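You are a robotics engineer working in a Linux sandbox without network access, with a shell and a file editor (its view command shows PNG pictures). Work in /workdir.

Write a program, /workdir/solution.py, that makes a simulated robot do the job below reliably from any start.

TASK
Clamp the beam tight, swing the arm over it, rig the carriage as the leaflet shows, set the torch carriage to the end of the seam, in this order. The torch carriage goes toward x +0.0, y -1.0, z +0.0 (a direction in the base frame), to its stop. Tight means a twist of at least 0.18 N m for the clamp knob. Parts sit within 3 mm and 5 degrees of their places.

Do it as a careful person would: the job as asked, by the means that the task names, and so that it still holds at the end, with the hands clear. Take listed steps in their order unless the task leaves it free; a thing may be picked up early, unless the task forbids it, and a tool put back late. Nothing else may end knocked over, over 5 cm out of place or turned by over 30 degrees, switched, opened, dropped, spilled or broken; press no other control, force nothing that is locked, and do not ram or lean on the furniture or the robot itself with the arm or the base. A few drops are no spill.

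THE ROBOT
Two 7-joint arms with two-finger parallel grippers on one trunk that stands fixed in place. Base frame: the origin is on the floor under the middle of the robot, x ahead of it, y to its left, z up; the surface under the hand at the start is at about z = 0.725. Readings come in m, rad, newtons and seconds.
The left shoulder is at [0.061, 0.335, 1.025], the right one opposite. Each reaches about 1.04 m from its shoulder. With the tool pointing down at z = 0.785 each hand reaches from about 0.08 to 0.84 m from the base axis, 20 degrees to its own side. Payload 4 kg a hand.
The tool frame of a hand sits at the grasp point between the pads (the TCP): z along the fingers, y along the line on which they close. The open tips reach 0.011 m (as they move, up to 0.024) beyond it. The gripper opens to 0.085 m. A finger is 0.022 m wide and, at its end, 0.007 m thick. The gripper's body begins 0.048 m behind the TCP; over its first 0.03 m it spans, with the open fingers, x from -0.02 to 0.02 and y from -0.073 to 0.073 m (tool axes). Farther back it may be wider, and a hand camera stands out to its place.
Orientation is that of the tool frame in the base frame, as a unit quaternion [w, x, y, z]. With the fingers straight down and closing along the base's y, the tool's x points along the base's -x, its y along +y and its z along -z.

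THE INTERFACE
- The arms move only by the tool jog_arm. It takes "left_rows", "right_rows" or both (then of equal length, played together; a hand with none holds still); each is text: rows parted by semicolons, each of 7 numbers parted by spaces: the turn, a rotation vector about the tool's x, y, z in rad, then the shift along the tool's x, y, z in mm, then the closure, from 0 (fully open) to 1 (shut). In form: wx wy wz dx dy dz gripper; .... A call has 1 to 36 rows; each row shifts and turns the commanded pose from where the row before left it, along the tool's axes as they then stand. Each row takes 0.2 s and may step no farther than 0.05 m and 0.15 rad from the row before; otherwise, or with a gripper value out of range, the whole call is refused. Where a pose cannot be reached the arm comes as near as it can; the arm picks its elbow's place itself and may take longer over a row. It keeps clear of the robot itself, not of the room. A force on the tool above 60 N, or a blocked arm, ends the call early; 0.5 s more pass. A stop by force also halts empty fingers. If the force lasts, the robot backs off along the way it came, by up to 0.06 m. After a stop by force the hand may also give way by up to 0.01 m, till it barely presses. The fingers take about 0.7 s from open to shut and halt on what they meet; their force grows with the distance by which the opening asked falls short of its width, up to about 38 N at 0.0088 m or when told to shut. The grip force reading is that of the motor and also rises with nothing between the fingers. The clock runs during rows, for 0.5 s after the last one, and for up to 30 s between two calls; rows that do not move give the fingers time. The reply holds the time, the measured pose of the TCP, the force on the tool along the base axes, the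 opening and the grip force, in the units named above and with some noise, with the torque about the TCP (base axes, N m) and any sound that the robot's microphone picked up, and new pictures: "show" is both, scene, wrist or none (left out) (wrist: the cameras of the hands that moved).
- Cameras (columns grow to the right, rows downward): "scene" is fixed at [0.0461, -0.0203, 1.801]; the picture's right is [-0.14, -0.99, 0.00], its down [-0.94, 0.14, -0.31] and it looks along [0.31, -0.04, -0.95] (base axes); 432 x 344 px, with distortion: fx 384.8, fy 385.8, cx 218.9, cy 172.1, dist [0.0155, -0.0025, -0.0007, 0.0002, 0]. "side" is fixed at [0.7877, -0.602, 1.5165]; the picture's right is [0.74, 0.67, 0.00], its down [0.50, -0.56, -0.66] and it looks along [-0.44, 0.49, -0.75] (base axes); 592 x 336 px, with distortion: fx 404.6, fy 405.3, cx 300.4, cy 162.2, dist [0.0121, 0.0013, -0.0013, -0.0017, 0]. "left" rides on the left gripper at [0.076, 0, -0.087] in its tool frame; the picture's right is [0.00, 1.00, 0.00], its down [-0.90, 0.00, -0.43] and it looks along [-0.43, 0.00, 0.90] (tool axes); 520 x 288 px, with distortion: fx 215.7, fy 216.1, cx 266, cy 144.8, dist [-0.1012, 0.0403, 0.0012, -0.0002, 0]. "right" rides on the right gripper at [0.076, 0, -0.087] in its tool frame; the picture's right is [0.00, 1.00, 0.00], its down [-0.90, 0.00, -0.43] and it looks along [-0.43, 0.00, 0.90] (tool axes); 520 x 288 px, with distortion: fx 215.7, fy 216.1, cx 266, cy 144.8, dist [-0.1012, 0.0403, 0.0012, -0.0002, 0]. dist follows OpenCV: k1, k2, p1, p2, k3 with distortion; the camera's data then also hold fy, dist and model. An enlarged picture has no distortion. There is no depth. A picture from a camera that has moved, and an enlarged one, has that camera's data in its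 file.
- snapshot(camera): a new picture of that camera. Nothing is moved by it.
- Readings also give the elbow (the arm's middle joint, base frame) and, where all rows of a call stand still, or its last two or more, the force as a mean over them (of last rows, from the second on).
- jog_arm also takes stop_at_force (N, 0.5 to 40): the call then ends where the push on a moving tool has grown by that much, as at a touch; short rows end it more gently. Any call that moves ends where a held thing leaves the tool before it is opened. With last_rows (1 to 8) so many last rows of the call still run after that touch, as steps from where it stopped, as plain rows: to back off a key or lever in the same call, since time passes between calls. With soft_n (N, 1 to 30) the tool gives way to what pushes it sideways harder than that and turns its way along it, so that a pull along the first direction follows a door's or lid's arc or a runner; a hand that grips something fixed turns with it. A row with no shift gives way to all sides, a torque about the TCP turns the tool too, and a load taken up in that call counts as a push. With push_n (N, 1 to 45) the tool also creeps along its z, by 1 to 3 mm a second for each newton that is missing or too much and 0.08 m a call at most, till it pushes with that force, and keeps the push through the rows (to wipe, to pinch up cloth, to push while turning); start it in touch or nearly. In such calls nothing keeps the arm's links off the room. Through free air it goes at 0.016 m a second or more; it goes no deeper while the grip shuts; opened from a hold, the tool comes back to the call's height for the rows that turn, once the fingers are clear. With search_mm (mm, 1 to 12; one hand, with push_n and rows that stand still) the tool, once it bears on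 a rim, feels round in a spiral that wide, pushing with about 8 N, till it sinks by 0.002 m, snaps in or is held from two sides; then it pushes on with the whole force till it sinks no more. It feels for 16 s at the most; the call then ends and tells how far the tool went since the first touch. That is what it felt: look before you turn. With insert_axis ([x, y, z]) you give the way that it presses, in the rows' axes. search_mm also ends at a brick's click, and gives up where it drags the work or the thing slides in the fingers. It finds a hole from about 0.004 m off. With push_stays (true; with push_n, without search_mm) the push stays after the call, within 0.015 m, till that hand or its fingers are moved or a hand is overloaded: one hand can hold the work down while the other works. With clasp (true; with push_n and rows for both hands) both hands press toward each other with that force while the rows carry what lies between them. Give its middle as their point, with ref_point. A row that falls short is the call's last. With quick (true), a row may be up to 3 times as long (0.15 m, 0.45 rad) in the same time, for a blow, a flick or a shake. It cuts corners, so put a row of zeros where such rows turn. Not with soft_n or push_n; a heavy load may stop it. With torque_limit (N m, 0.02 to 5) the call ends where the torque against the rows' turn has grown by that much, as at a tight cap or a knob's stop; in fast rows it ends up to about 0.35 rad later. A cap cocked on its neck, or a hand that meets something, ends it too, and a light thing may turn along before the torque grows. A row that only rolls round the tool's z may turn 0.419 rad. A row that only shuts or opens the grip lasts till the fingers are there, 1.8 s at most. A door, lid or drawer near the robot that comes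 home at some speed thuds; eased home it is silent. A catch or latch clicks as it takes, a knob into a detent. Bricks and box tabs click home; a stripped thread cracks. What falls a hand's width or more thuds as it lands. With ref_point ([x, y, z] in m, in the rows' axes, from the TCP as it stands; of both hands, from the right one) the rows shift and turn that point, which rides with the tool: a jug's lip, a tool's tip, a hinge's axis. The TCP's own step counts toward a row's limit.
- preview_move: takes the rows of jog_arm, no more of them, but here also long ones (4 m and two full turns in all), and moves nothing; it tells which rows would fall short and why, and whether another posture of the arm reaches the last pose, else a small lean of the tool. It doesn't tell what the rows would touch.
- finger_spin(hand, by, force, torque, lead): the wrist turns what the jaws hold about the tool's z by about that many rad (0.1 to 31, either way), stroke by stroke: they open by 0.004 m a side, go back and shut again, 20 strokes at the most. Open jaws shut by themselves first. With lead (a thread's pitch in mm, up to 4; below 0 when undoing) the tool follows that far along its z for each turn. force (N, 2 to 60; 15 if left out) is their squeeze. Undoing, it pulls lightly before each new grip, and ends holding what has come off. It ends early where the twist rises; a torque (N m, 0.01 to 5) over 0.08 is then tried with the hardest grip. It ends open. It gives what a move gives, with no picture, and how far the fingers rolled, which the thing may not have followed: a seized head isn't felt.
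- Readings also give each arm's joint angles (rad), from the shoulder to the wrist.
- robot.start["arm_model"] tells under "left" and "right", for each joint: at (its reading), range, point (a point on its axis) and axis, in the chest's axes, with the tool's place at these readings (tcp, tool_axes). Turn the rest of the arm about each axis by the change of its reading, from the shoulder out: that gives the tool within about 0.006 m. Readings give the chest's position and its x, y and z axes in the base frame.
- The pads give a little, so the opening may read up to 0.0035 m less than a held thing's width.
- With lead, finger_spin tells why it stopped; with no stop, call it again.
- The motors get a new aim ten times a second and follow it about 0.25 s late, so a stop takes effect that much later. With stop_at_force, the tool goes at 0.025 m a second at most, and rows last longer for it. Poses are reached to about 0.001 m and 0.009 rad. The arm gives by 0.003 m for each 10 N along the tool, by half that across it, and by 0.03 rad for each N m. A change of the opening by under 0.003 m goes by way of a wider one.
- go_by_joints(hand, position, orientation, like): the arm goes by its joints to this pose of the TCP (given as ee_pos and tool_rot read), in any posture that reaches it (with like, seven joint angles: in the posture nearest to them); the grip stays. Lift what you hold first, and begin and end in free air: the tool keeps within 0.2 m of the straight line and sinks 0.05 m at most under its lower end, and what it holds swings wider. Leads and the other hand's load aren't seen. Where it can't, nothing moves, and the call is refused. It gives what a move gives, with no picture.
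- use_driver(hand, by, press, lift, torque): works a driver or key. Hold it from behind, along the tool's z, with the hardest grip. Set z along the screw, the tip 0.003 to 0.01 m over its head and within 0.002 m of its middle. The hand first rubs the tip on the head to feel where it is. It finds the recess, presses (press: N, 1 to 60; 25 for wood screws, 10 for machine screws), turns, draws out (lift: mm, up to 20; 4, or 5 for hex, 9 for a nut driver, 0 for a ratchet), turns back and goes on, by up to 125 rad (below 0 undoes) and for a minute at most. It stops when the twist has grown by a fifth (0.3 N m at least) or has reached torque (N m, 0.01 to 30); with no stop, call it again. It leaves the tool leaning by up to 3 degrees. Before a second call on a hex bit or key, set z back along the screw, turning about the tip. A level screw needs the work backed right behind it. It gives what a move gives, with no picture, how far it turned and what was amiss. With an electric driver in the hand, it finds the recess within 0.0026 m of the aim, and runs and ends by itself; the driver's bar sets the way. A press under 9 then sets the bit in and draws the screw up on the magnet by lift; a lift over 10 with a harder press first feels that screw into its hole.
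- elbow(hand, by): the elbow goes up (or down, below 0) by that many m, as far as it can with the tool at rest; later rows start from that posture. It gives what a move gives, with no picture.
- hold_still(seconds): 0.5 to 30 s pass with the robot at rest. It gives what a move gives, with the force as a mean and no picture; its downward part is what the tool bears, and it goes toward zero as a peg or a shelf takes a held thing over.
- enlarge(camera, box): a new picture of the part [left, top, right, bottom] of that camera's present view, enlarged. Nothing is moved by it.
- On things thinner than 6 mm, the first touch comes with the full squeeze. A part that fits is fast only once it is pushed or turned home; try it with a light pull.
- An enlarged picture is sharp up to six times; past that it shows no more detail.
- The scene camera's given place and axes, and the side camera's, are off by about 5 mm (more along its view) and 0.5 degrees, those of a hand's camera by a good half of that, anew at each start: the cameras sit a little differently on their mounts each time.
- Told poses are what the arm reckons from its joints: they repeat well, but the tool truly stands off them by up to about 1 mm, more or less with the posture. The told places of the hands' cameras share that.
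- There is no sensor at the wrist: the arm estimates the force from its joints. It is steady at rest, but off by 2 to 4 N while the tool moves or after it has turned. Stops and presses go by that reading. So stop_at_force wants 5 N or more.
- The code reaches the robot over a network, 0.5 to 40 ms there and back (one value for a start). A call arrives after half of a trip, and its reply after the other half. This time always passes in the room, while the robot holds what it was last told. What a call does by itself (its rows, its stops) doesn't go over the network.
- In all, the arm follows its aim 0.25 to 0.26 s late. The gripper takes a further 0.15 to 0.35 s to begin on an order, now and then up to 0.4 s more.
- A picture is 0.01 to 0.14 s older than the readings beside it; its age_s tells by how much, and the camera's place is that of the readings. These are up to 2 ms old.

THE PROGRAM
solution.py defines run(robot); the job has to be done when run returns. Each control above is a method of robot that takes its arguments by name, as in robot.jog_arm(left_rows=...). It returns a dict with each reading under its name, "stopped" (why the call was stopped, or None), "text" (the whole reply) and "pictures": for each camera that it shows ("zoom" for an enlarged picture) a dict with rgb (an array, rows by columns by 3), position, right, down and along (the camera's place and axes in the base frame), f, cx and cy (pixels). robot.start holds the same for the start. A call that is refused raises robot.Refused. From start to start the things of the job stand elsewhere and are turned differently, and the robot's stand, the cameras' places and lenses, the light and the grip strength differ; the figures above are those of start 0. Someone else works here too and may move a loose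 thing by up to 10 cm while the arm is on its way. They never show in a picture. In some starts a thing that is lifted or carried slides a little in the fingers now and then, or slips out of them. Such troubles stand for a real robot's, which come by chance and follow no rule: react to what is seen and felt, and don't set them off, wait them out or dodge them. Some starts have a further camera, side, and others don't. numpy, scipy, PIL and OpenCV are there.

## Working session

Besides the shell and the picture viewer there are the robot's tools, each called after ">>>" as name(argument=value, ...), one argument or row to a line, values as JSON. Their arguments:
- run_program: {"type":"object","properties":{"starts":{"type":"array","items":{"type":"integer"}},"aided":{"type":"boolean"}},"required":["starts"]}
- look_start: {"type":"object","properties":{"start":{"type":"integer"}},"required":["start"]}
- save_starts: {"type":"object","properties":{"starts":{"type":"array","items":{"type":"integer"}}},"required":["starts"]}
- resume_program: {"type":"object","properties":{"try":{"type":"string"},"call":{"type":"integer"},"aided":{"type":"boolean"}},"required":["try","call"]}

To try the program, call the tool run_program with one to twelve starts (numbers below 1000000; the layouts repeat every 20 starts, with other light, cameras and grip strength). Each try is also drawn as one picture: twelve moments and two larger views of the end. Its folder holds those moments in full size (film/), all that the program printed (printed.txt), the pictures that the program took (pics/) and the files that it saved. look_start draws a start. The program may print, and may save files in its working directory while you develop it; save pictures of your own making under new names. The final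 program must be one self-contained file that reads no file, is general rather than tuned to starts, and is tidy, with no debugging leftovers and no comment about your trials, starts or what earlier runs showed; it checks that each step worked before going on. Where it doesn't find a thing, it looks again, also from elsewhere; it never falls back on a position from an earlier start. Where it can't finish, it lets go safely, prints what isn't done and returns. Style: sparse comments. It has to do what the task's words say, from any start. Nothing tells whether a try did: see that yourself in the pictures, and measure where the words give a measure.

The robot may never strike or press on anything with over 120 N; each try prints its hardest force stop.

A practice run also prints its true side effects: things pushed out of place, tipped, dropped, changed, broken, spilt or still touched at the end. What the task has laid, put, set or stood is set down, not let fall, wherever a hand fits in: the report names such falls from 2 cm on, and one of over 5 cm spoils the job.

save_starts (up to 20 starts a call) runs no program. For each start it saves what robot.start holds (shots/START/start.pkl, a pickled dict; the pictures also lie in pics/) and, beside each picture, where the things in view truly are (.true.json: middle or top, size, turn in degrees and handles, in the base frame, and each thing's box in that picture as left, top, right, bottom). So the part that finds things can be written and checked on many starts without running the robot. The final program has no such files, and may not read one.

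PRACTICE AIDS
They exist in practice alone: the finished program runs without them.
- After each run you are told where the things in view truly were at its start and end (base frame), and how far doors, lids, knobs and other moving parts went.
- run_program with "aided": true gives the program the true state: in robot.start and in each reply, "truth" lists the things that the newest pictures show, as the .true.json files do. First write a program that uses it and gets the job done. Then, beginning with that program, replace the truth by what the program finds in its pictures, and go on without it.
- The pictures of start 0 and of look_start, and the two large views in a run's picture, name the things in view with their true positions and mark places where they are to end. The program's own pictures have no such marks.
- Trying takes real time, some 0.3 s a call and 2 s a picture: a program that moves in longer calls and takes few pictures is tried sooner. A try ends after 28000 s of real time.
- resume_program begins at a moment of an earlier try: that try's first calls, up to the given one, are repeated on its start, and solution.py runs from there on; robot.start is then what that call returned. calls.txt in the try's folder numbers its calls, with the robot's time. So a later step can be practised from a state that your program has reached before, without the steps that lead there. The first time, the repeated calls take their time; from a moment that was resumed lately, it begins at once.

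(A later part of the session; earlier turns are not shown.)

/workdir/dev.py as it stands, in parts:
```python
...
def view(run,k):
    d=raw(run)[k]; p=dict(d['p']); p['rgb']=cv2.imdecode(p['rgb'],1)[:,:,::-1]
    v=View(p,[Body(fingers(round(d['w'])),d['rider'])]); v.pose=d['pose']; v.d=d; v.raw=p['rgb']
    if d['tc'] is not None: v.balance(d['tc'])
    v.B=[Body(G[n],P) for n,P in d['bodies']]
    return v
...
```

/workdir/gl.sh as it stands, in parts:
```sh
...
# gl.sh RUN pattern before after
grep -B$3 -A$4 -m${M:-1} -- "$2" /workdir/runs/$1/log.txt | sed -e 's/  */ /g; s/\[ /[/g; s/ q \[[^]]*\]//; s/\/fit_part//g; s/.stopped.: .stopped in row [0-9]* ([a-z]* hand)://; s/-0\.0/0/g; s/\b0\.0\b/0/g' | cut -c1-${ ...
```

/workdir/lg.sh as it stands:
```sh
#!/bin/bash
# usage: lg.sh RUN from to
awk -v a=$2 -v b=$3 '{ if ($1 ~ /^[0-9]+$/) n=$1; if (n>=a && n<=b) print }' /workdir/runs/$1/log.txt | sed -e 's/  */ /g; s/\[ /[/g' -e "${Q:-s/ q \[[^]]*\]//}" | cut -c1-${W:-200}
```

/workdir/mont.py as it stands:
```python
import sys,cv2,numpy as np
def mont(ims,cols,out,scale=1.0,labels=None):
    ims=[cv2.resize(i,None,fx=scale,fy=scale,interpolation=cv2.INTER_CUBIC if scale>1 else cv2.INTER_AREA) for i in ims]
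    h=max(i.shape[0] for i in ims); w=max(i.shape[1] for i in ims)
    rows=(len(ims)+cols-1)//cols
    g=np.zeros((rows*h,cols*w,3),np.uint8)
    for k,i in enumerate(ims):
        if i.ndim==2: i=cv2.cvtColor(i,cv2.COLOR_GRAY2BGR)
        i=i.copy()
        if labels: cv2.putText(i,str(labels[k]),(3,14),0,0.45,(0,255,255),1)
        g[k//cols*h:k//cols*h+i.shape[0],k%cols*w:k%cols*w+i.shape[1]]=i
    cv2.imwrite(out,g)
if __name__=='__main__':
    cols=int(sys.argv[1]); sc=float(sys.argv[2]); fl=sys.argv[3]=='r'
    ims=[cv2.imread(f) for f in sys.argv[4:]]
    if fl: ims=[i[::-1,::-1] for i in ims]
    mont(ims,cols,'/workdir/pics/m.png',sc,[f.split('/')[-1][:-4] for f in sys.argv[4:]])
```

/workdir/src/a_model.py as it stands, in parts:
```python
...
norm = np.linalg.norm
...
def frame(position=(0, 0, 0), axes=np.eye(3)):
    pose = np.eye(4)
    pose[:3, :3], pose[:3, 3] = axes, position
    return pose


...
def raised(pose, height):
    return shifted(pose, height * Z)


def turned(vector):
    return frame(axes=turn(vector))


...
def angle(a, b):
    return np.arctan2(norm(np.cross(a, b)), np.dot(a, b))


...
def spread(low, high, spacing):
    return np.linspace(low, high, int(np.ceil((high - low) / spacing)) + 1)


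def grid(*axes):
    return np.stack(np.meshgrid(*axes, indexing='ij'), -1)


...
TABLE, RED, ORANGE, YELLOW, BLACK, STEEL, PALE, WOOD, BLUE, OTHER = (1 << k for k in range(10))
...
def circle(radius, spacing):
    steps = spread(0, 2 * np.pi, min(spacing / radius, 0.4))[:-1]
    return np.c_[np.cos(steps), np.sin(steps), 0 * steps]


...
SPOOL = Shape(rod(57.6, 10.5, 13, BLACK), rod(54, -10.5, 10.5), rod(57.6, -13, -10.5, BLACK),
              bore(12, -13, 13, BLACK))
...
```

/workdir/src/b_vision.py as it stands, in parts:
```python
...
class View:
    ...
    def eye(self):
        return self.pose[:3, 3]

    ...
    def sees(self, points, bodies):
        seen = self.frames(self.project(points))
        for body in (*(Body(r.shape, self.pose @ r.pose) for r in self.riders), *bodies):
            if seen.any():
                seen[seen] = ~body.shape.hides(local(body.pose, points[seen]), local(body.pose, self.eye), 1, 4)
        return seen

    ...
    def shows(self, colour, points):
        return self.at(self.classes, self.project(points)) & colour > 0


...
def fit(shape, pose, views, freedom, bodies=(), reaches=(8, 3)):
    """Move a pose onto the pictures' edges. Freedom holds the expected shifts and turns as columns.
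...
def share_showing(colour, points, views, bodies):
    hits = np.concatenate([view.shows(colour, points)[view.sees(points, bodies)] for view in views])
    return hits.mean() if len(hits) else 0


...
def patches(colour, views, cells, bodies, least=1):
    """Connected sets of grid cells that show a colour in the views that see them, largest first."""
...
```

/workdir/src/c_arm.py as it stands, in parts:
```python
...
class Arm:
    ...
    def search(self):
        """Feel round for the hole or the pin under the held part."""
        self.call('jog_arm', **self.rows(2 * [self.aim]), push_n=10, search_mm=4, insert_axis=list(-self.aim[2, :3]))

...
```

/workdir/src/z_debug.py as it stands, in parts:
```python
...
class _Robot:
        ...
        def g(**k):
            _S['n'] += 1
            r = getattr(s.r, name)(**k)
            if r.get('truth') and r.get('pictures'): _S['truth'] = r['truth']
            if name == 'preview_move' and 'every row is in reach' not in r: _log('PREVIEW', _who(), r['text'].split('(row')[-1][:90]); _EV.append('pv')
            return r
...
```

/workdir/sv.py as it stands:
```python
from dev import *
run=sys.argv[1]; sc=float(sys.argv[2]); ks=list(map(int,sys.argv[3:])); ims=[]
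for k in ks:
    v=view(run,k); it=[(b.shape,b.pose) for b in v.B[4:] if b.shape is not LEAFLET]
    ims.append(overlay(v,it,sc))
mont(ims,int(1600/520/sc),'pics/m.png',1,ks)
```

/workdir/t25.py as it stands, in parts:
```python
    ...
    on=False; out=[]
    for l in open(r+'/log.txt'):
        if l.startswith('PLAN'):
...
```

>>> run_program(
  starts=[232,233,234,235,236,237,238,239,240,241,242,243],
)

```text
start 232: the program ran to its end; ended at 1066 s after 540 calls; force stops 0; side effects: none; picture: runs/027_start232/film.png
truly, at the start (base frame, m): short tacked beam middle [0.328, -0.051, 0.737], turned 99.0 degrees; clamp strap middle [0.719, 0.354, 0.731], turned -84.0 degrees; clamp strap middle [0.345, -0.411, 0.731], turned -11.0 degrees; brake disc middle [0.48, 0.42, 0.73], turned 127.0 degrees; mini wire spool middle [0.648, 0.25, 0.738], turned -166.0 degrees; clamp knob middle [0.543, 0.332, 0.733], turned 147.0 degrees; clamp knob middle [0.518, -0.472, 0.733], turned -113.0 degrees; machine torch middle [0.582, -0.299, 0.798], turned -122.0 degrees; push handle middle [0.548, -0.354, 0.835], turned -122.0 degrees; spool cap middle [0.645, 0.367, 0.733], turned -9.0 degrees; torch carriage middle [0.561, 0.125, 0.767], slid to 0.0 (shut 0.0, open 0.22); swing arm middle [0.561, 0.065, 0.861], turned to 0.0 degrees (shut 0.0, open 90.0); torch block middle [0.566, -0.324, 0.771], turned -122.0 degrees
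truly, at the end (base frame, m): short tacked beam middle [0.451, 0.0, 0.759], turned 90.0 degrees; clamp strap middle [0.42, 0.161, 0.778], turned -90.0 degrees; clamp strap middle [0.421, -0.159, 0.778], turned 90.0 degrees; brake disc middle [0.561, -0.05, 0.782], turned 178.0 degrees; mini wire spool middle [0.561, -0.049, 0.8], turned -79.0 degrees; clamp knob middle [0.42, 0.16, 0.792], turned 114.0 degrees; clamp knob middle [0.42, -0.16, 0.792], turned -153.0 degrees; machine torch middle [0.451, -0.11, 0.85], turned -120.0 degrees; push handle middle [0.561, -0.154, 0.795], turned -31.0 degrees; spool cap middle [0.561, -0.05, 0.821], turned -79.0 degrees; torch carriage middle [0.561, -0.095, 0.767], slid to 0.22 (shut 0.0, open 0.22); torch block middle [0.566, -0.324, 0.771], turned -122.0 degrees
truly, parts that move: torch carriage slides from 0 (shut) to 220 (open) mm: 0 at the start, 0 to 220 on the way, 220 at the end; swing arm turns from 0 (shut) to 90 (open) degrees: 0 at the start, 0 to 90 on the way, 90 at the end
t=1066 real=844 cpu=57

start 233: the program ran to its end; ended at 1108 s after 555 calls; force stops 0; side effects: none; picture: runs/027_start233/film.png
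truly, at the start (base frame, m): short tacked beam middle [0.247, -0.017, 0.737], turned -93.0 degrees; clamp strap middle [0.558, 0.272, 0.731], turned 80.0 degrees; clamp strap middle [0.315, -0.4, 0.731], turned -96.0 degrees; brake disc middle [0.277, 0.367, 0.73], turned 156.0 degrees; mini wire spool middle [0.383, 0.46, 0.738], turned 114.0 degrees; clamp knob middle [0.492, 0.367, 0.733], turned 94.0 degrees; clamp knob middle [0.54, -0.142, 0.733], turned 45.0 degrees; machine torch middle [0.436, -0.328, 0.798], turned -98.0 degrees; push handle middle [0.428, -0.393, 0.835], turned -98.0 degrees; spool cap middle [0.463, 0.265, 0.733], turned 115.0 degrees; torch carriage middle [0.461, 0.125, 0.767], slid to 0.0 (shut 0.0, open 0.22); swing arm middle [0.461, 0.065, 0.861], turned to 0.0 degrees (shut 0.0, open 90.0); seam rig leaflet middle [0.735, -0.005, 0.858], turned -94.0 degrees; torch block middle [0.432, -0.358, 0.771], turned -98.0 degrees
truly, at the end (base frame, m): short tacked beam middle [0.351, -0.001, 0.759], turned -90.0 degrees; clamp strap middle [0.32, 0.159, 0.778], turned 87.0 degrees; clamp strap middle [0.32, -0.16, 0.778], turned -90.0 degrees; brake disc middle [0.461, -0.05, 0.782], turned -163.0 degrees; mini wire spool middle [0.461, -0.05, 0.8], turned 170.0 degrees; clamp knob middle [0.32, 0.16, 0.792], turned 75.0 degrees; clamp knob middle [0.32, -0.16, 0.792], turned 16.0 degrees; machine torch middle [0.351, -0.11, 0.85], turned -90.0 degrees; push handle middle [0.461, -0.154, 0.795], turned 0.0 degrees; spool cap middle [0.461, -0.05, 0.821], turned 108.0 degrees; torch carriage middle [0.461, -0.095, 0.767], slid to 0.22 (shut 0.0, open 0.22); torch block middle [0.432, -0.358, 0.771], turned -98.0 degrees
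truly, parts that move: torch carriage slides from 0 (shut) to 220 (open) mm: 0 at the start, 0 to 220 on the way, 220 at the end; swing arm turns from 0 (shut) to 90 (open) degrees: 0 at the start, 0 to 90 on the way, 90 at the end
t=1108 real=854 cpu=55 by_joints

start 234: the program ran to its end; ended at 1070 s after 544 calls; force stops 0; side effects: none; picture: runs/027_start234/film.png
truly, at the start (base frame, m): short tacked beam middle [0.344, -0.005, 0.737], turned -84.0 degrees; clamp strap middle [0.53, 0.439, 0.731], turned -105.0 degrees; clamp strap middle [0.654, -0.181, 0.731], turned 43.0 degrees; brake disc middle [0.694, 0.267, 0.73], turned 168.0 degrees; mini wire spool middle [0.668, 0.099, 0.738], turned 94.0 degrees; clamp knob middle [0.373, 0.453, 0.733], turned 10.0 degrees; clamp knob middle [0.439, -0.272, 0.733], turned -119.0 degrees; machine torch middle [0.532, -0.323, 0.798], turned -95.0 degrees; push handle middle [0.526, -0.388, 0.835], turned -95.0 degrees; spool cap middle [0.437, 0.29, 0.733], turned 133.0 degrees; torch carriage middle [0.561, 0.125, 0.767], slid to 0.0 (shut 0.0, open 0.22); swing arm middle [0.561, 0.065, 0.861], turned to 0.0 degrees (shut 0.0, open 90.0); torch block middle [0.529, -0.353, 0.771], turned -95.0 degrees
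truly, at the end (base frame, m): short tacked beam middle [0.451, 0.0, 0.759], turned -90.0 degrees; clamp strap middle [0.42, 0.16, 0.778], turned -90.0 degrees; clamp strap middle [0.42, -0.16, 0.778], turned 90.0 degrees; brake disc middle [0.561, -0.05, 0.782], turned -133.0 degrees; mini wire spool middle [0.561, -0.05, 0.8], turned -180.0 degrees; clamp knob middle [0.42, 0.16, 0.792], turned -12.0 degrees; clamp knob middle [0.42, -0.16, 0.792], turned -174.0 degrees; machine torch middle [0.451, -0.11, 0.85], turned -90.0 degrees; push handle middle [0.561, -0.154, 0.795], turned 0.0 degrees; spool cap middle [0.561, -0.05, 0.821], turned 57.0 degrees; torch carriage middle [0.561, -0.095, 0.767], slid to 0.22 (shut 0.0, open 0.22); torch block middle [0.529, -0.353, 0.771], turned -95.0 degrees
truly, parts that move: torch carriage slides from 0 (shut) to 220 (open) mm: 0 at the start, 0 to 220 on the way, 220 at the end; swing arm turns from 0 (shut) to 90 (open) degrees: 0 at the start, 0 to 90 on the way, 90 at the end
t=1070 real=829 cpu=58 by_joints | slid wire spool 14 s0.74

start 235: the program ran to its end; ended at 1116 s after 576 calls; force stops 0; side effects: none; picture: runs/027_start235/film.png
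truly, at the start (base frame, m): short tacked beam middle [0.295, 0.064, 0.737], turned -87.0 degrees; clamp strap middle [0.303, 0.441, 0.731], turned 60.0 degrees; clamp strap middle [0.433, -0.225, 0.731], turned 116.0 degrees; brake disc middle [0.465, 0.504, 0.73], turned -162.0 degrees; mini wire spool middle [0.449, 0.351, 0.738], turned -155.0 degrees; clamp knob middle [0.278, 0.331, 0.733], turned -107.0 degrees; clamp knob middle [0.466, -0.4, 0.733], turned -97.0 degrees; machine torch middle [0.568, -0.233, 0.798], turned -96.0 degrees; push handle middle [0.561, -0.298, 0.835], turned -96.0 degrees; spool cap middle [0.381, 0.4, 0.733], turned -102.0 degrees; torch carriage middle [0.511, 0.175, 0.767], slid to 0.0 (shut 0.0, open 0.22); swing arm middle [0.511, 0.115, 0.861], turned to 0.0 degrees (shut 0.0, open 90.0); torch block middle [0.565, -0.263, 0.771], turned -96.0 degrees; seam rig leaflet middle [0.806, 0.167, 0.858], turned -94.0 degrees
truly, at the end (base frame, m): short tacked beam middle [0.401, 0.05, 0.759], turned -90.0 degrees; clamp strap middle [0.37, 0.209, 0.778], turned 90.0 degrees; clamp strap middle [0.37, -0.11, 0.778], turned 90.0 degrees; brake disc middle [0.511, 0.0, 0.782], turned -131.0 degrees; mini wire spool middle [0.511, 0.0, 0.8], turned -79.0 degrees; clamp knob middle [0.37, 0.21, 0.792], turned -116.0 degrees; clamp knob middle [0.37, -0.11, 0.792], turned -38.0 degrees; machine torch middle [0.401, -0.06, 0.85], turned -90.0 degrees; push handle middle [0.511, -0.104, 0.795], turned 0.0 degrees; spool cap middle [0.511, 0.0, 0.821], turned -168.0 degrees; torch carriage middle [0.511, -0.045, 0.767], slid to 0.22 (shut 0.0, open 0.22)
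truly, parts that move: torch carriage slides from 0 (shut) to 220 (open) mm: 0 at the start, 0 to 220 on the way, 220 at the end; swing arm turns from 0 (shut) to 90 (open) degrees: 0 at the start, 0 to 90 on the way, 89.9 at the end
t=1116 real=857 cpu=61 279 TROUBLE the clamp knob has been moved

start 236: the program ran to its end; ended at 1110 s after 542 calls; force stops 0; side effects: none; picture: runs/027_start236/film.png
truly, at the start (base frame, m): short tacked beam middle [0.298, -0.089, 0.737], turned -87.0 degrees; clamp strap middle [0.637, 0.187, 0.731], turned -162.0 degrees; clamp strap middle [0.33, -0.392, 0.731], turned -50.0 degrees; brake disc middle [0.643, 0.283, 0.73], turned 170.0 degrees; mini wire spool middle [0.413, 0.251, 0.738], turned -77.0 degrees; clamp knob middle [0.548, 0.361, 0.733], turned -129.0 degrees; clamp knob middle [0.257, -0.311, 0.733], turned 11.0 degrees; machine torch middle [0.606, -0.348, 0.798], turned -87.0 degrees; push handle middle [0.61, -0.413, 0.835], turned -87.0 degrees; spool cap middle [0.326, 0.23, 0.733], turned -119.0 degrees; torch carriage middle [0.511, 0.075, 0.767], slid to 0.0 (shut 0.0, open 0.22); swing arm middle [0.511, 0.015, 0.861], turned to 0.0 degrees (shut 0.0, open 90.0); torch block middle [0.608, -0.378, 0.771], turned -87.0 degrees; seam rig leaflet middle [0.806, -0.033, 0.858], turned -94.0 degrees
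truly, at the end (base frame, m): short tacked beam middle [0.401, -0.05, 0.759], turned -90.0 degrees; clamp strap middle [0.371, 0.11, 0.778], turned -90.0 degrees; clamp strap middle [0.37, -0.21, 0.778], turned -90.0 degrees; brake disc middle [0.511, -0.1, 0.782], turned -138.0 degrees; mini wire spool middle [0.512, -0.1, 0.8], turned -159.0 degrees; clamp knob middle [0.37, 0.11, 0.792], turned -164.0 degrees; clamp knob middle [0.37, -0.21, 0.792], turned -66.0 degrees; machine torch middle [0.401, -0.16, 0.85], turned -90.0 degrees; push handle middle [0.511, -0.204, 0.795], turned 0.0 degrees; spool cap middle [0.511, -0.1, 0.821], turned -153.0 degrees; torch carriage middle [0.511, -0.145, 0.767], slid to 0.22 (shut 0.0, open 0.22); torch block middle [0.608, -0.378, 0.771], turned -87.0 degrees
truly, parts that move: torch carriage slides from 0 (shut) to 220 (open) mm: 0 at the start, 0 to 220 on the way, 220 at the end; swing arm turns from 0 (shut) to 90 (open) degrees: 0 at the start, 0 to 90 on the way, 90 at the end
t=1110 real=842 cpu=58

start 237: the program ran to its end; ended at 1091 s after 544 calls; force stops 0; side effects: none; picture: runs/027_start237/film.png
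truly, at the start (base frame, m): short tacked beam middle [0.376, -0.041, 0.737], turned 87.0 degrees; clamp strap middle [0.547, 0.538, 0.731], turned -177.0 degrees; clamp strap middle [0.722, -0.386, 0.731], turned -117.0 degrees; brake disc middle [0.657, 0.33, 0.73], turned -40.0 degrees; mini wire spool middle [0.459, 0.347, 0.738], turned -78.0 degrees; clamp knob middle [0.375, 0.279, 0.733], turned 100.0 degrees; clamp knob middle [0.7, -0.096, 0.733], turned -102.0 degrees; machine torch middle [0.658, -0.248, 0.798], turned -111.0 degrees; push handle middle [0.634, -0.309, 0.835], turned -111.0 degrees; spool cap middle [0.721, 0.311, 0.733], turned -117.0 degrees; torch carriage middle [0.611, 0.175, 0.767], slid to 0.0 (shut 0.0, open 0.22); swing arm middle [0.611, 0.115, 0.861], turned to 0.0 degrees (shut 0.0, open 90.0); torch block middle [0.647, -0.276, 0.771], turned -111.0 degrees
truly, at the end (base frame, m): short tacked beam middle [0.501, 0.05, 0.759], turned 90.0 degrees; clamp strap middle [0.469, 0.209, 0.778], turned 87.0 degrees; clamp strap middle [0.47, -0.109, 0.778], turned -90.0 degrees; brake disc middle [0.611, 0.001, 0.782], turned 14.0 degrees; mini wire spool middle [0.611, 0.001, 0.8], turned -8.0 degrees; clamp knob middle [0.47, 0.21, 0.792], turned 75.0 degrees; clamp knob middle [0.47, -0.11, 0.792], turned -137.0 degrees; machine torch middle [0.501, -0.06, 0.85], turned -105.0 degrees; push handle middle [0.611, -0.104, 0.795], turned -30.0 degrees; spool cap middle [0.611, 0.0, 0.821], turned -180.0 degrees; torch carriage middle [0.611, -0.045, 0.767], slid to 0.22 (shut 0.0, open 0.22)
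truly, parts that move: torch carriage slides from 0 (shut) to 220 (open) mm: 0 at the start, 0 to 220 on the way, 220 at the end; swing arm turns from 0 (shut) to 90 (open) degrees: 0 at the start, 0 to 90 on the way, 90 at the end
t=1091 real=849 cpu=59

start 238: the program ran to its end; ended at 1707 s after 999 calls; force stops 0; side effects: none; picture: runs/027_start238/film.png
truly, at the start (base frame, m): short tacked beam middle [0.351, 0.101, 0.737], turned 94.0 degrees; clamp strap middle [0.521, 0.5, 0.731], turned 109.0 degrees; clamp strap middle [0.487, -0.179, 0.731], turned 172.0 degrees; brake disc middle [0.381, 0.527, 0.73], turned -89.0 degrees; mini wire spool middle [0.583, 0.652, 0.738], turned -116.0 degrees; clamp knob middle [0.453, 0.442, 0.733], turned -70.0 degrees; clamp knob middle [0.4, -0.14, 0.733], turned 110.0 degrees; machine torch middle [0.666, -0.11, 0.798], turned -118.0 degrees; push handle middle [0.635, -0.168, 0.835], turned -118.0 degrees; spool cap middle [0.698, 0.319, 0.733], turned 133.0 degrees; torch carriage middle [0.561, 0.275, 0.767], slid to 0.0 (shut 0.0, open 0.22); swing arm middle [0.561, 0.215, 0.861], turned to 0.0 degrees (shut 0.0, open 90.0); torch block middle [0.652, -0.137, 0.771], turned -118.0 degrees
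truly, at the end (base frame, m): short tacked beam middle [0.451, 0.15, 0.759], turned 90.0 degrees; clamp strap middle [0.421, 0.31, 0.778], turned 90.0 degrees; clamp strap middle [0.42, -0.009, 0.778], turned 90.0 degrees; brake disc middle [0.561, 0.099, 0.782], turned -61.0 degrees; mini wire spool middle [0.561, 0.1, 0.8], turned -57.0 degrees; clamp knob middle [0.42, 0.31, 0.792], turned -98.0 degrees; clamp knob middle [0.42, -0.01, 0.792], turned 77.0 degrees; machine torch middle [0.451, 0.04, 0.85], turned -121.0 degrees; push handle middle [0.561, -0.004, 0.795], turned 0.0 degrees; spool cap middle [0.561, 0.1, 0.821], turned -171.0 degrees; torch carriage middle [0.561, 0.055, 0.767], slid to 0.22 (shut 0.0, open 0.22)
truly, parts that move: torch carriage slides from 0 (shut) to 220 (open) mm: 0 at the start, 0 to 220 on the way, 220 at the end; swing arm turns from 0 (shut) to 90 (open) degrees: 0 at the start, 0 to 90 on the way, 90 at the end
t=1707 real=1210 cpu=142 by_joints | by_joints | slid wire spool 1 s0.14 | 459 TROUBLE the held thing left the tool | 462 TROUBLE the wire spool has slipped out | 603 TROUBLE the wire spool is not in sight | 742 TROUBLE the wire spool is not in sight | by_joints | search torch

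start 239: the program ran to its end; ended at 1092 s after 544 calls; force stops 0; side effects: none; picture: runs/027_start239/film.png
truly, at the start (base frame, m): short tacked beam middle [0.389, 0.161, 0.737], turned -89.0 degrees; clamp strap middle [0.557, 0.582, 0.731], turned 19.0 degrees; clamp strap middle [0.452, -0.282, 0.731], turned -127.0 degrees; brake disc middle [0.784, 0.505, 0.73], turned 154.0 degrees; mini wire spool middle [0.73, 0.384, 0.738], turned 74.0 degrees; clamp knob middle [0.421, 0.502, 0.733], turned 61.0 degrees; clamp knob middle [0.43, -0.178, 0.733], turned -140.0 degrees; machine torch middle [0.61, -0.158, 0.798], turned -64.0 degrees; push handle middle [0.639, -0.216, 0.835], turned -64.0 degrees; spool cap middle [0.672, 0.474, 0.733], turned 83.0 degrees; torch carriage middle [0.611, 0.275, 0.767], slid to 0.0 (shut 0.0, open 0.22); torch block middle [0.623, -0.185, 0.771], turned -64.0 degrees; swing arm middle [0.611, 0.215, 0.861], turned to 0.0 degrees (shut 0.0, open 90.0)
truly, at the end (base frame, m): short tacked beam middle [0.501, 0.15, 0.759], turned -90.0 degrees; clamp strap middle [0.47, 0.31, 0.778], turned -90.0 degrees; clamp strap middle [0.47, -0.01, 0.778], turned -90.0 degrees; brake disc middle [0.611, 0.1, 0.782], turned 48.0 degrees; mini wire spool middle [0.611, 0.1, 0.8], turned 152.0 degrees; clamp knob middle [0.47, 0.31, 0.792], turned 31.0 degrees; clamp knob middle [0.47, -0.01, 0.792], turned -173.0 degrees; machine torch middle [0.501, 0.04, 0.85], turned -60.0 degrees; push handle middle [0.611, -0.004, 0.795], turned 60.0 degrees; spool cap middle [0.611, 0.1, 0.821], turned 137.0 degrees; torch carriage middle [0.611, 0.055, 0.767], slid to 0.22 (shut 0.0, open 0.22)
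truly, parts that move: torch carriage slides from 0 (shut) to 220 (open) mm: 0 at the start, 0 to 220 on the way, 220 at the end; swing arm turns from 0 (shut) to 90 (open) degrees: 0 at the start, 0 to 90 on the way, 89.9 at the end
t=1092 real=835 cpu=58

start 240: the program ran to its end; ended at 1157 s after 593 calls; force stops 0; side effects: none; picture: runs/027_start240/film.png
truly, at the start (base frame, m): short tacked beam middle [0.292, -0.045, 0.737], turned -92.0 degrees; clamp strap middle [0.605, 0.014, 0.731], turned 14.0 degrees; clamp strap middle [0.373, -0.426, 0.731], turned -139.0 degrees; brake disc middle [0.484, 0.312, 0.73], turned 109.0 degrees; mini wire spool middle [0.64, 0.216, 0.738], turned -35.0 degrees; clamp knob middle [0.329, 0.236, 0.733], turned 147.0 degrees; clamp knob middle [0.6, -0.079, 0.733], turned 110.0 degrees; machine torch middle [0.52, -0.366, 0.798], turned -74.0 degrees; push handle middle [0.538, -0.429, 0.835], turned -74.0 degrees; spool cap middle [0.373, 0.398, 0.733], turned -149.0 degrees; torch carriage middle [0.511, 0.075, 0.767], slid to 0.0 (shut 0.0, open 0.22); swing arm middle [0.511, 0.015, 0.861], turned to 0.0 degrees (shut 0.0, open 90.0); torch block middle [0.529, -0.395, 0.771], turned -74.0 degrees; seam rig leaflet middle [0.761, -0.099, 0.858], turned -96.0 degrees
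truly, at the end (base frame, m): short tacked beam middle [0.402, -0.05, 0.759], turned -90.0 degrees; clamp strap middle [0.369, 0.11, 0.778], turned 90.0 degrees; clamp strap middle [0.371, -0.21, 0.778], turned -90.0 degrees; brake disc middle [0.511, -0.1, 0.782], turned 174.0 degrees; mini wire spool middle [0.512, -0.1, 0.8], turned -118.0 degrees; clamp knob middle [0.37, 0.11, 0.792], turned 123.0 degrees; clamp knob middle [0.37, -0.21, 0.792], turned 87.0 degrees; machine torch middle [0.401, -0.16, 0.85], turned -77.0 degrees; push handle middle [0.511, -0.204, 0.795], turned 31.0 degrees; spool cap middle [0.511, -0.1, 0.821], turned 138.0 degrees; torch carriage middle [0.511, -0.145, 0.767], slid to 0.22 (shut 0.0, open 0.22); torch block middle [0.528, -0.395, 0.771], turned -74.0 degrees
truly, parts that move: torch carriage slides from 0 (shut) to 220 (open) mm: 0 at the start, 0 to 220 on the way, 220 at the end; swing arm turns from 0 (shut) to 90 (open) degrees: 0 at the start, 0 to 90 on the way, 89.9 at the end
t=1157 real=918 cpu=78 510 TROUBLE the held thing left the tool

start 241: the program ran to its end; ended at 1151 s after 578 calls; force stops 0; side effects: none; picture: runs/027_start241/film.png
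truly, at the start (base frame, m): short tacked beam middle [0.234, 0.053, 0.737], turned -90.0 degrees; clamp strap middle [0.463, 0.488, 0.731], turned 82.0 degrees; clamp strap middle [0.331, -0.338, 0.731], turned 85.0 degrees; brake disc middle [0.452, 0.334, 0.73], turned 68.0 degrees; mini wire spool middle [0.564, 0.32, 0.738], turned 157.0 degrees; clamp knob middle [0.264, 0.443, 0.733], turned 42.0 degrees; clamp knob middle [0.364, -0.265, 0.733], turned -26.0 degrees; machine torch middle [0.56, -0.243, 0.798], turned -76.0 degrees; push handle middle [0.576, -0.306, 0.835], turned -76.0 degrees; spool cap middle [0.233, 0.273, 0.733], turned -98.0 degrees; torch carriage middle [0.461, 0.175, 0.767], slid to 0.0 (shut 0.0, open 0.22); swing arm middle [0.461, 0.115, 0.861], turned to 0.0 degrees (shut 0.0, open 90.0); torch block middle [0.568, -0.272, 0.771], turned -76.0 degrees; seam rig leaflet middle [0.731, 0.034, 0.858], turned -94.0 degrees
truly, at the end (base frame, m): short tacked beam middle [0.351, 0.05, 0.759], turned -90.0 degrees; clamp strap middle [0.321, 0.21, 0.778], turned 90.0 degrees; clamp strap middle [0.32, -0.109, 0.778], turned 90.0 degrees; brake disc middle [0.461, 0.001, 0.782], turned 133.0 degrees; mini wire spool middle [0.461, 0.0, 0.8], turned -112.0 degrees; clamp knob middle [0.32, 0.21, 0.792], turned 16.0 degrees; clamp knob middle [0.32, -0.11, 0.792], turned -49.0 degrees; machine torch middle [0.351, -0.06, 0.85], turned -75.0 degrees; push handle middle [0.461, -0.103, 0.795], turned 0.0 degrees; spool cap middle [0.461, 0.0, 0.821], turned -123.0 degrees; torch carriage middle [0.461, -0.045, 0.767], slid to 0.22 (shut 0.0, open 0.22)
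truly, parts that move: torch carriage slides from 0 (shut) to 220 (open) mm: 0 at the start, 0 to 220 on the way, 220 at the end; swing arm turns from 0 (shut) to 90 (open) degrees: 0 at the start, 0 to 90 on the way, 90 at the end
t=1151 real=883 cpu=70 384 TROUBLE the wire spool is not where it was

start 242: the program ran to its end; ended at 1071 s after 536 calls; force stops 0; side effects: none; picture: runs/027_start242/film.png
truly, at the start (base frame, m): short tacked beam middle [0.345, 0.177, 0.737], turned -92.0 degrees; clamp strap middle [0.625, 0.454, 0.731], turned -159.0 degrees; clamp strap middle [0.683, 0.063, 0.731], turned 54.0 degrees; brake disc middle [0.488, 0.456, 0.73], turned 77.0 degrees; mini wire spool middle [0.697, 0.446, 0.738], turned 178.0 degrees; clamp knob middle [0.425, 0.48, 0.733], turned -107.0 degrees; clamp knob middle [0.398, -0.164, 0.733], turned -8.0 degrees; machine torch middle [0.679, -0.144, 0.798], turned -122.0 degrees; push handle middle [0.644, -0.199, 0.835], turned -122.0 degrees; spool cap middle [0.438, 0.398, 0.733], turned 58.0 degrees; torch carriage middle [0.561, 0.225, 0.767], slid to 0.0 (shut 0.0, open 0.22); swing arm middle [0.561, 0.165, 0.861], turned to 0.0 degrees (shut 0.0, open 90.0); torch block middle [0.663, -0.17, 0.771], turned -122.0 degrees
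truly, at the end (base frame, m): short tacked beam middle [0.451, 0.1, 0.759], turned -90.0 degrees; clamp strap middle [0.42, 0.26, 0.778], turned -90.0 degrees; clamp strap middle [0.42, -0.06, 0.778], turned 90.0 degrees; brake disc middle [0.56, 0.05, 0.782], turned 121.0 degrees; mini wire spool middle [0.562, 0.05, 0.8], turned -120.0 degrees; clamp knob middle [0.42, 0.26, 0.792], turned -138.0 degrees; clamp knob middle [0.42, -0.06, 0.792], turned -28.0 degrees; machine torch middle [0.451, -0.01, 0.85], turned -90.0 degrees; push handle middle [0.561, -0.054, 0.795], turned -53.0 degrees; spool cap middle [0.561, 0.05, 0.821], turned 110.0 degrees; torch carriage middle [0.561, 0.005, 0.767], slid to 0.22 (shut 0.0, open 0.22)
truly, parts that move: torch carriage slides from 0 (shut) to 220 (open) mm: 0 at the start, 0 to 220 on the way, 220 at the end; swing arm turns from 0 (shut) to 90 (open) degrees: 0 at the start, 0 to 90 on the way, 90 at the end
t=1071 real=850 cpu=58 slid beam 12 s0.75

start 243: the program ran to its end; ended at 1091 s after 545 calls; force stops 0; side effects: none; picture: runs/027_start243/film.png
truly, at the start (base frame, m): short tacked beam middle [0.222, -0.002, 0.737], turned -91.0 degrees; clamp strap middle [0.561, 0.221, 0.731], turned -131.0 degrees; clamp strap middle [0.317, -0.335, 0.731], turned 37.0 degrees; brake disc middle [0.277, 0.363, 0.73], turned -103.0 degrees; mini wire spool middle [0.499, 0.344, 0.738], turned -59.0 degrees; clamp knob middle [0.364, 0.353, 0.733], turned 136.0 degrees; clamp knob middle [0.399, -0.307, 0.733], turned 161.0 degrees; machine torch middle [0.56, -0.282, 0.798], turned -111.0 degrees; push handle middle [0.537, -0.342, 0.835], turned -111.0 degrees; spool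 cap middle [0.406, 0.282, 0.733], turned 136.0 degrees; torch carriage middle [0.461, 0.125, 0.767], slid to 0.0 (shut 0.0, open 0.22); swing arm middle [0.461, 0.065, 0.861], turned to 0.0 degrees (shut 0.0, open 90.0); torch block middle [0.549, -0.31, 0.771], turned -111.0 degrees; seam rig leaflet middle [0.743, 0.106, 0.858], turned -99.0 degrees
truly, at the end (base frame, m): short tacked beam middle [0.351, 0.0, 0.759], turned -90.0 degrees; clamp strap middle [0.32, 0.16, 0.778], turned -90.0 degrees; clamp strap middle [0.32, -0.16, 0.778], turned 90.0 degrees; brake disc middle [0.461, -0.05, 0.782], turned -50.0 degrees; mini wire spool middle [0.462, -0.05, 0.8], turned 16.0 degrees; clamp knob middle [0.32, 0.16, 0.792], turned 92.0 degrees; clamp knob middle [0.32, -0.16, 0.792], turned 133.0 degrees; machine torch middle [0.351, -0.11, 0.85], turned -105.0 degrees; push handle middle [0.461, -0.154, 0.795], turned -32.0 degrees; spool cap middle [0.461, -0.05, 0.821], turned 85.0 degrees; torch carriage middle [0.461, -0.095, 0.767], slid to 0.22 (shut 0.0, open 0.22); torch block middle [0.549, -0.31, 0.771], turned -111.0 degrees
truly, parts that move: torch carriage slides from 0 (shut) to 220 (open) mm: 0 at the start, 0 to 220 on the way, 220 at the end; swing arm turns from 0 (shut) to 90 (open) degrees: 0 at the start, 0 to 90 on the way, 90 at the end
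t=1091 real=891 cpu=60
```

```bash
cd /workdir && W=150 ./lg.sh 027_start238 445 462 | sed -e 's/ e\[[^]]*\] r\[[^]]*\]//; s/\/fit_part//g' | cut -c1-140; W=160 ./lg.sh 027_start238 462 900 | grep -e 'spool' | sed -e 's/\/fit_part//g; s/-0\.0/0/g' | grep -v 'cap' | cut -c1-120
```

```text
 445 921.4 l travel/go/go_to_see [34.4 479.2 114.0] y-154 l0 F [-1.5 -0.2 0.4] w84.8 
 446 view 82 close_views/approach
 448 923.0 l travel/go/approach [82.9 502.6 97.5] y-154 l0 F [1.3 -0.2 -0.6] w72.0 
 449 924.4 l travel/go/approach [82.4 502.5 81.8] y-154 l0 F [-0.9 1.0 0.2] w72.0 
 450 view 83 approach
NOTE examine/approach wire spool q0.89 True [82.6 502.5 13.0] z[0.0 -0.0 -57.3] x25.8 d[-0.1 -0.1 0.0]
 451 925.7 l reach_in/take [82.8 502.7 73.3] y-154 l0 F [-0.6 1.8 1.8] w72.0 
 452 928.9 l reach_in/take [82.4 502.6 21.6] y-154 l0 F [0.8 -1.4 0.2] w72.0 
 453 930.7 l grip/take [83.1 503.1 22.1] y-154 l0 F [0.3 -3.4 -1.3] w56.8 
 454 931.8 l take [82.2 503.0 32.6] y-154 l0 F [2.0 -1.5 -4.0] w56.8 
 456 937.6 l travel/go/lower [60.4 170.5 141.5] y-105 l0 F [-2.3 -2.3 -4.7] w55.2 
 457 938.9 l travel/go/lower [60.4 170.3 141.3] y-105 l0 F [-1.8 -2.4 -4.5] w55.2 
 458 view 84 check_hold/lower/insert
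HOLD wire spool view 84 sup 0.14 d [-0.7 -0.1 0.1] deg [-0.0 -1.2 0.0] foot [-0.5 -0.1 0.1]
## slid wire spool 1 s0.14
 459 941.1 l lower/insert [60.5 170.5 129.0] y-105 l0 F [-0.5 -1.4 -1.6] w22.0 {'stopped': 'stopped in row 5 (left
## 459 TROUBLE the held thing left the tool
 461 946.9 l travel/go/lower [82.7 503.0 44.7] y-154 l0 F [0.1 -1.2 -2.0] w0.0 
 462 948.2 l travel/go/lower [83.1 502.9 44.8] y-154 l0 F [0.5 -1.5 -2.0] w0.0 
## 462 TROUBLE the wire spool has slipped out
## 462 TROUBLE the wire spool has slipped out
NOTE leads/hunt wire spool q0.11 False [98.2 251.2 13.0] z[0.0 0.0 57.3] x136.8 d[15.7 -251.3 -22.7]
NOTE hunt wire spool q0.18 False [104.6 261.4 13.0] z[0 0.0 57.3] x165.0 d[22.2 -241.2 -22.7]
## 603 TROUBLE the wire spool is not in sight
NOTE leads/hunt wire spool q0.13 False [97.4 251.3 13.0] z[0.0 0.0 57.3] x139.3 d[14.9 -251.2 -22.7]
NOTE hunt wire spool q0.24 False [-234.0 499.5 13.0] z[0.0 0.0 57.3] x64.4 d[-316.5 -3.1 -22.7]
## 742 TROUBLE the wire spool is not in sight
NOTE leads/hunt wire spool q0.12 False [97.6 251.5 13.0] z[0.0 0.0 57.3] x137.3 d[15.1 -251.1 -22.7]
NOTE hunt wire spool q0.44 True [102.9 258.1 28.8] z[-30.6 -48.5 0.0] x-32.2 d[20.5 -244.5 -6.9]
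PLAN wire spool left cost 11.7 seat True grasp [0.0 0.0 9.9] pick [104.4 264.3 36.4] y-127 l40 put [55.4 168.6 81.0] y13
NOTE examine/approach wire spool q0.73 True [102.1 257.7 28.7] z[30.8 48.3 0] x147.5 d[-0.8 -0.3 -0.1]
HOLD wire spool view 175 sup 0.84 d [-0.2 -0.6 0.1] deg [0 -0.7 0] foot [-0.3 -0.5 0]
NOTE examine wire spool q0.76 True [61.4 163.7 74.4] z[0.0 0 57.3] x135.1 d[0.4 0.1 -0.2]
DONE fit_part wire spool
```

```bash
cd /workdir && W=160 ./lg.sh 027_start238 462 900 | grep -e ' view ' -e 'NOTE hunt' | awk '{print $3,$4}' | sed 's/\/.*//' | awk '{if($2!=p){printf "%s:%s ", $1,$2; p=$2}}'; python3 sv.py 027_start238 1 84 102 103 104 105 106
```

```text
85:sight_carriage 86:look_around 90:overview 102:look_around wire:spool 118:sight_carriage 119:look_around 123:overview 135:look_around wire:spool 151:sight_carriage 152:look_around 156:overview 168:look_around wire:spool 172:approach 173:close_views 174:approach 175:check_hold spool:view 176:fit_part 177:close_views 178:sight_carriage 179:approach 180:close_views 181:approach 182:check_hold cap:view 183:fit_part 
```

View /workdir/pics/m.png

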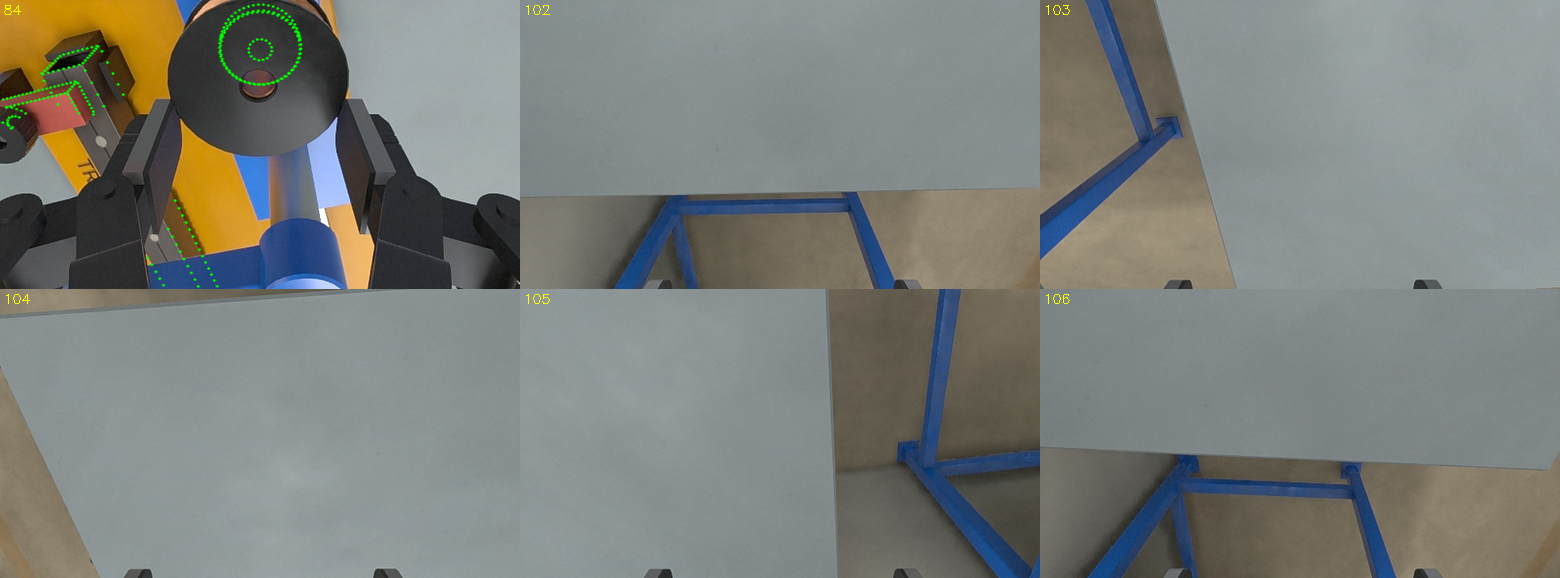

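```bash
cd /workdir && cat > t27.py <<'E'
from dev import *
r='027_start238'
for a in (90,123,156):
    V=[view(r,k) for k in range(a,a+12)]; B=V[-1].B
    cells = grid(spread(-260, 450, 3), spread(-750, 750, 3), [15])
    out=[]
    for p in patches(BLACK,V,cells,B):
        if 100<9*len(p)<120*58:
            m=p.mean(0); around=m*[1,1,0]+circle(1,0.2)*60
            n=sum(v.shows(BLACK,p)[v.sees(p,B)].sum()>len(p)/2 for v in V)
            out.append('(%d,%d) a%d t%.2f n%d'%(*m[:2],9*len(p),share_showing(TABLE,around,V,B),n))
    print(a,'; '.join(out))
v=view(r,84); hand=v.d['hand']; g=v.d['held']; shape=SPOOL
freedom = np.kron(np.eye(2), hand[:3, :3]) * [5, 0.5, 5, 0.01, min(0.15, 3 / norm(shape.low)), 0.01]
res=[]
for aside,down,tilt in product((0,-6,6),(0,6,12,18,24),(0,-.25,.25,-.5,.5)):
    guess=raised(hand@frame(aside*X+g[:3,3])@turned(tilt*Y)@frame(axes=g[:3,:3]),-down)
    p,s=fit(shape,guess,[v],freedom,v.B,(6,3,1.5)); res.append((s,aside,down,tilt,(p-hand@g)[:3,3]@hand[:3,:3],np.degrees(angle(p[:3,2],(hand@g)[:3,2]))))
for x in sorted(res,key=lambda x:-x[0])[:6]: print('%.2f'%x[0],*x[1:5],'%.0f'%x[5])
E
python3 t27.py
```

```text
90 (-233,-268) a3411 t0.42 n1; (359,-340) a1584 t0.71 n1; (99,257) a1233 t1.00 n1; (171,714) a810 t0.55 n1; (167,-339) a747 t0.96 n1; (-242,-439) a648 t0.35 n1; (117,-344) a270 t1.00 n1; (88,-747) a243 t0.24 n1; (-61,-747) a216 t0.22 n1; (131,741) a207 t0.33 n1; (-246,190) a171 t0.39 n1; (122,266) a126 t1.00 n1
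123 (-233,-268) a3420 t0.41 n1; (364,-342) a1962 t0.76 n1; (98,257) a1224 t1.00 n1; (168,-337) a666 t0.95 n1; (166,716) a477 t0.56 n1; (195,711) a405 t0.51 n1; (-249,-437) a405 t0.30 n1; (88,-747) a261 t0.29 n1; (-62,-747) a243 t0.22 n1; (126,-351) a207 t1.00 n1; (-243,190) a198 t0.38 n1; (105,-334) a153 t0.95 n2; (123,265) a135 t1.00 n1; (84,732) a117 t0.31 n1; (-36,708) a108 t0.53 n1; (132,741) a108 t0.29 n1
156 (-233,-270) a3249 t0.42 n1; (97,253) a1017 t0.99 n1; (179,711) a954 t0.51 n1; (-249,-435) a477 t0.30 n1; (174,-329) a360 t0.95 n1; (126,-347) a297 t0.98 n1; (89,-747) a252 t0.24 n1; (-242,188) a252 t0.38 n1; (-62,-747) a243 t0.22 n1; (419,-328) a234 t0.85 n1; (387,-343) a234 t0.65 n1; (97,284) a189 t0.94 n2; (337,-339) a171 t0.80 n1; (74,-228) a144 t0.89 n2; (122,265) a126 t1.00 n1; (-57,-228) a108 t0.91 n2
0.51 6 18 -0.5 [12.25 -0.48 17.01] 30
0.39 6 24 -0.5 [11.47  0.24 25.61] 28
0.38 6 24 -0.25 [ 9.9  -0.12 29.73] 12
0.31 6 6 0.5 [13.34 -0.45 -0.36] 30
0.30 6 24 0 [10.37 -0.26 26.8 ] 4
0.27 6 24 0.25 [10.68  0.11 23.02] 15
```

```bash
cd /workdir && grep -H '^HOLD' runs/02[01357]_*/log.txt | sed -E 's/runs\/([0-9]+)_start([0-9]+).*HOLD (.*) view ([0-9]+) sup ([0-9.]+) d (\[[^]]*\]) deg (\[[^]]*\]).*/\5 \1_\2 \3 v\4 \6 \7/; s/  */ /g' | sort -n | awk 'NR<=12{print} END{print NR}'; grep -H '^HOLD' runs/02[01357]_*/log.txt | python3 -c "
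import sys,re
import numpy as np
for l in sys.stdin:
    m=re.search(r'start(\d+).*HOLD (.*) view (\d+) sup ([\d.]+) d \[([^]]*)\] deg \[([^]]*)\]',l); d=np.array(m[5].split(),float); a=np.array(m[6].split(),float)
    if np.linalg.norm(d)>4 or abs(a[1])>4: print(m[1],m[2],m[4],d,a[1])
"; grep -c 'left the tool' runs/02[01357]_*/log.txt | grep -v ':0' | tr '\n' ' ' | sed 's/runs\///g; s/\/log.txt//g'
```

```text
0.14 027_238 wire spool v84 [-0.7 -0.1 0.1] [-0.0 -1.2 0.0]
0.22 021_203 wire spool v73 [ 1.1 -0.2 0.2] [ 0.0 3.7 -0.0]
0.25 021_203 wire spool v74 [ 1.2 0.1 -3.6] [ 0.0 8.6 -0.0]
0.31 021_203 wire spool v72 [ 0.6 0.1 -0.7] [-0.3 0.7 0.0]
0.31 023_219 spool cap v122 [ 0.4 0.3 -0.1] [0.0 7.3 0.1]
0.32 023_219 spool cap v108 [-0.6 -0.3 -1.1] [-0.0 1.7 -0.0]
0.32 023_219 spool cap v94 [ 0.0 -0.2 -0.7] [-0.0 -1.0 0.0]
0.48 025_225 beam v28 [-0.6 -0.2 0.1] [-0.1 -0.2 -0.2]
0.49 020_136 push handle v93 [-0.6 0.3 0.5] [-0.2 1.2 0.2]
0.49 023_219 spool cap v101 [-0.3 0.3 -0.2] [0.0 1.9 0.2]
0.50 023_219 spool cap v115 [ 0.2 -0.3 0.5] [-0.0 -0.2 -0.1]
0.52 020_134 push handle v86 [-0.3 0.4 -0.4] [ 0.2 -0.4 -0.0]
628
130 clamp strap 0.82 [-0.9  0.2  4.9] 0.6
134 beam 0.74 [-0.1 -0.4  5. ] -0.0
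145 wire spool 0.91 [-0.8  0.   1.1] -4.1
203 wire spool 0.25 [ 1.2  0.1 -3.6] 8.6
216 wire spool 0.75 [-0.3 -0.1 12.3] 0.5
219 spool cap 0.65 [-0.8 -0.2  2.2] -4.5
219 spool cap 0.31 [ 0.4  0.3 -0.1] 7.3
223 beam 0.70 [-1.4 -0.3 10.7] -0.1
220 wire spool 0.76 [ 3.7 -0.1 17.2] 0.0
234 wire spool 0.74 [-1.2 -0.2 13.5] 0.4
242 beam 0.75 [-0.   0.2 11.7] -0.1
020_start130:2 020_start136:2 020_start137:2 021_start209:2 023_start209:2 023_start215:2 023_start216:2 025_start219:4 025_start222:2 027_start238:2 027_start240:2 
```

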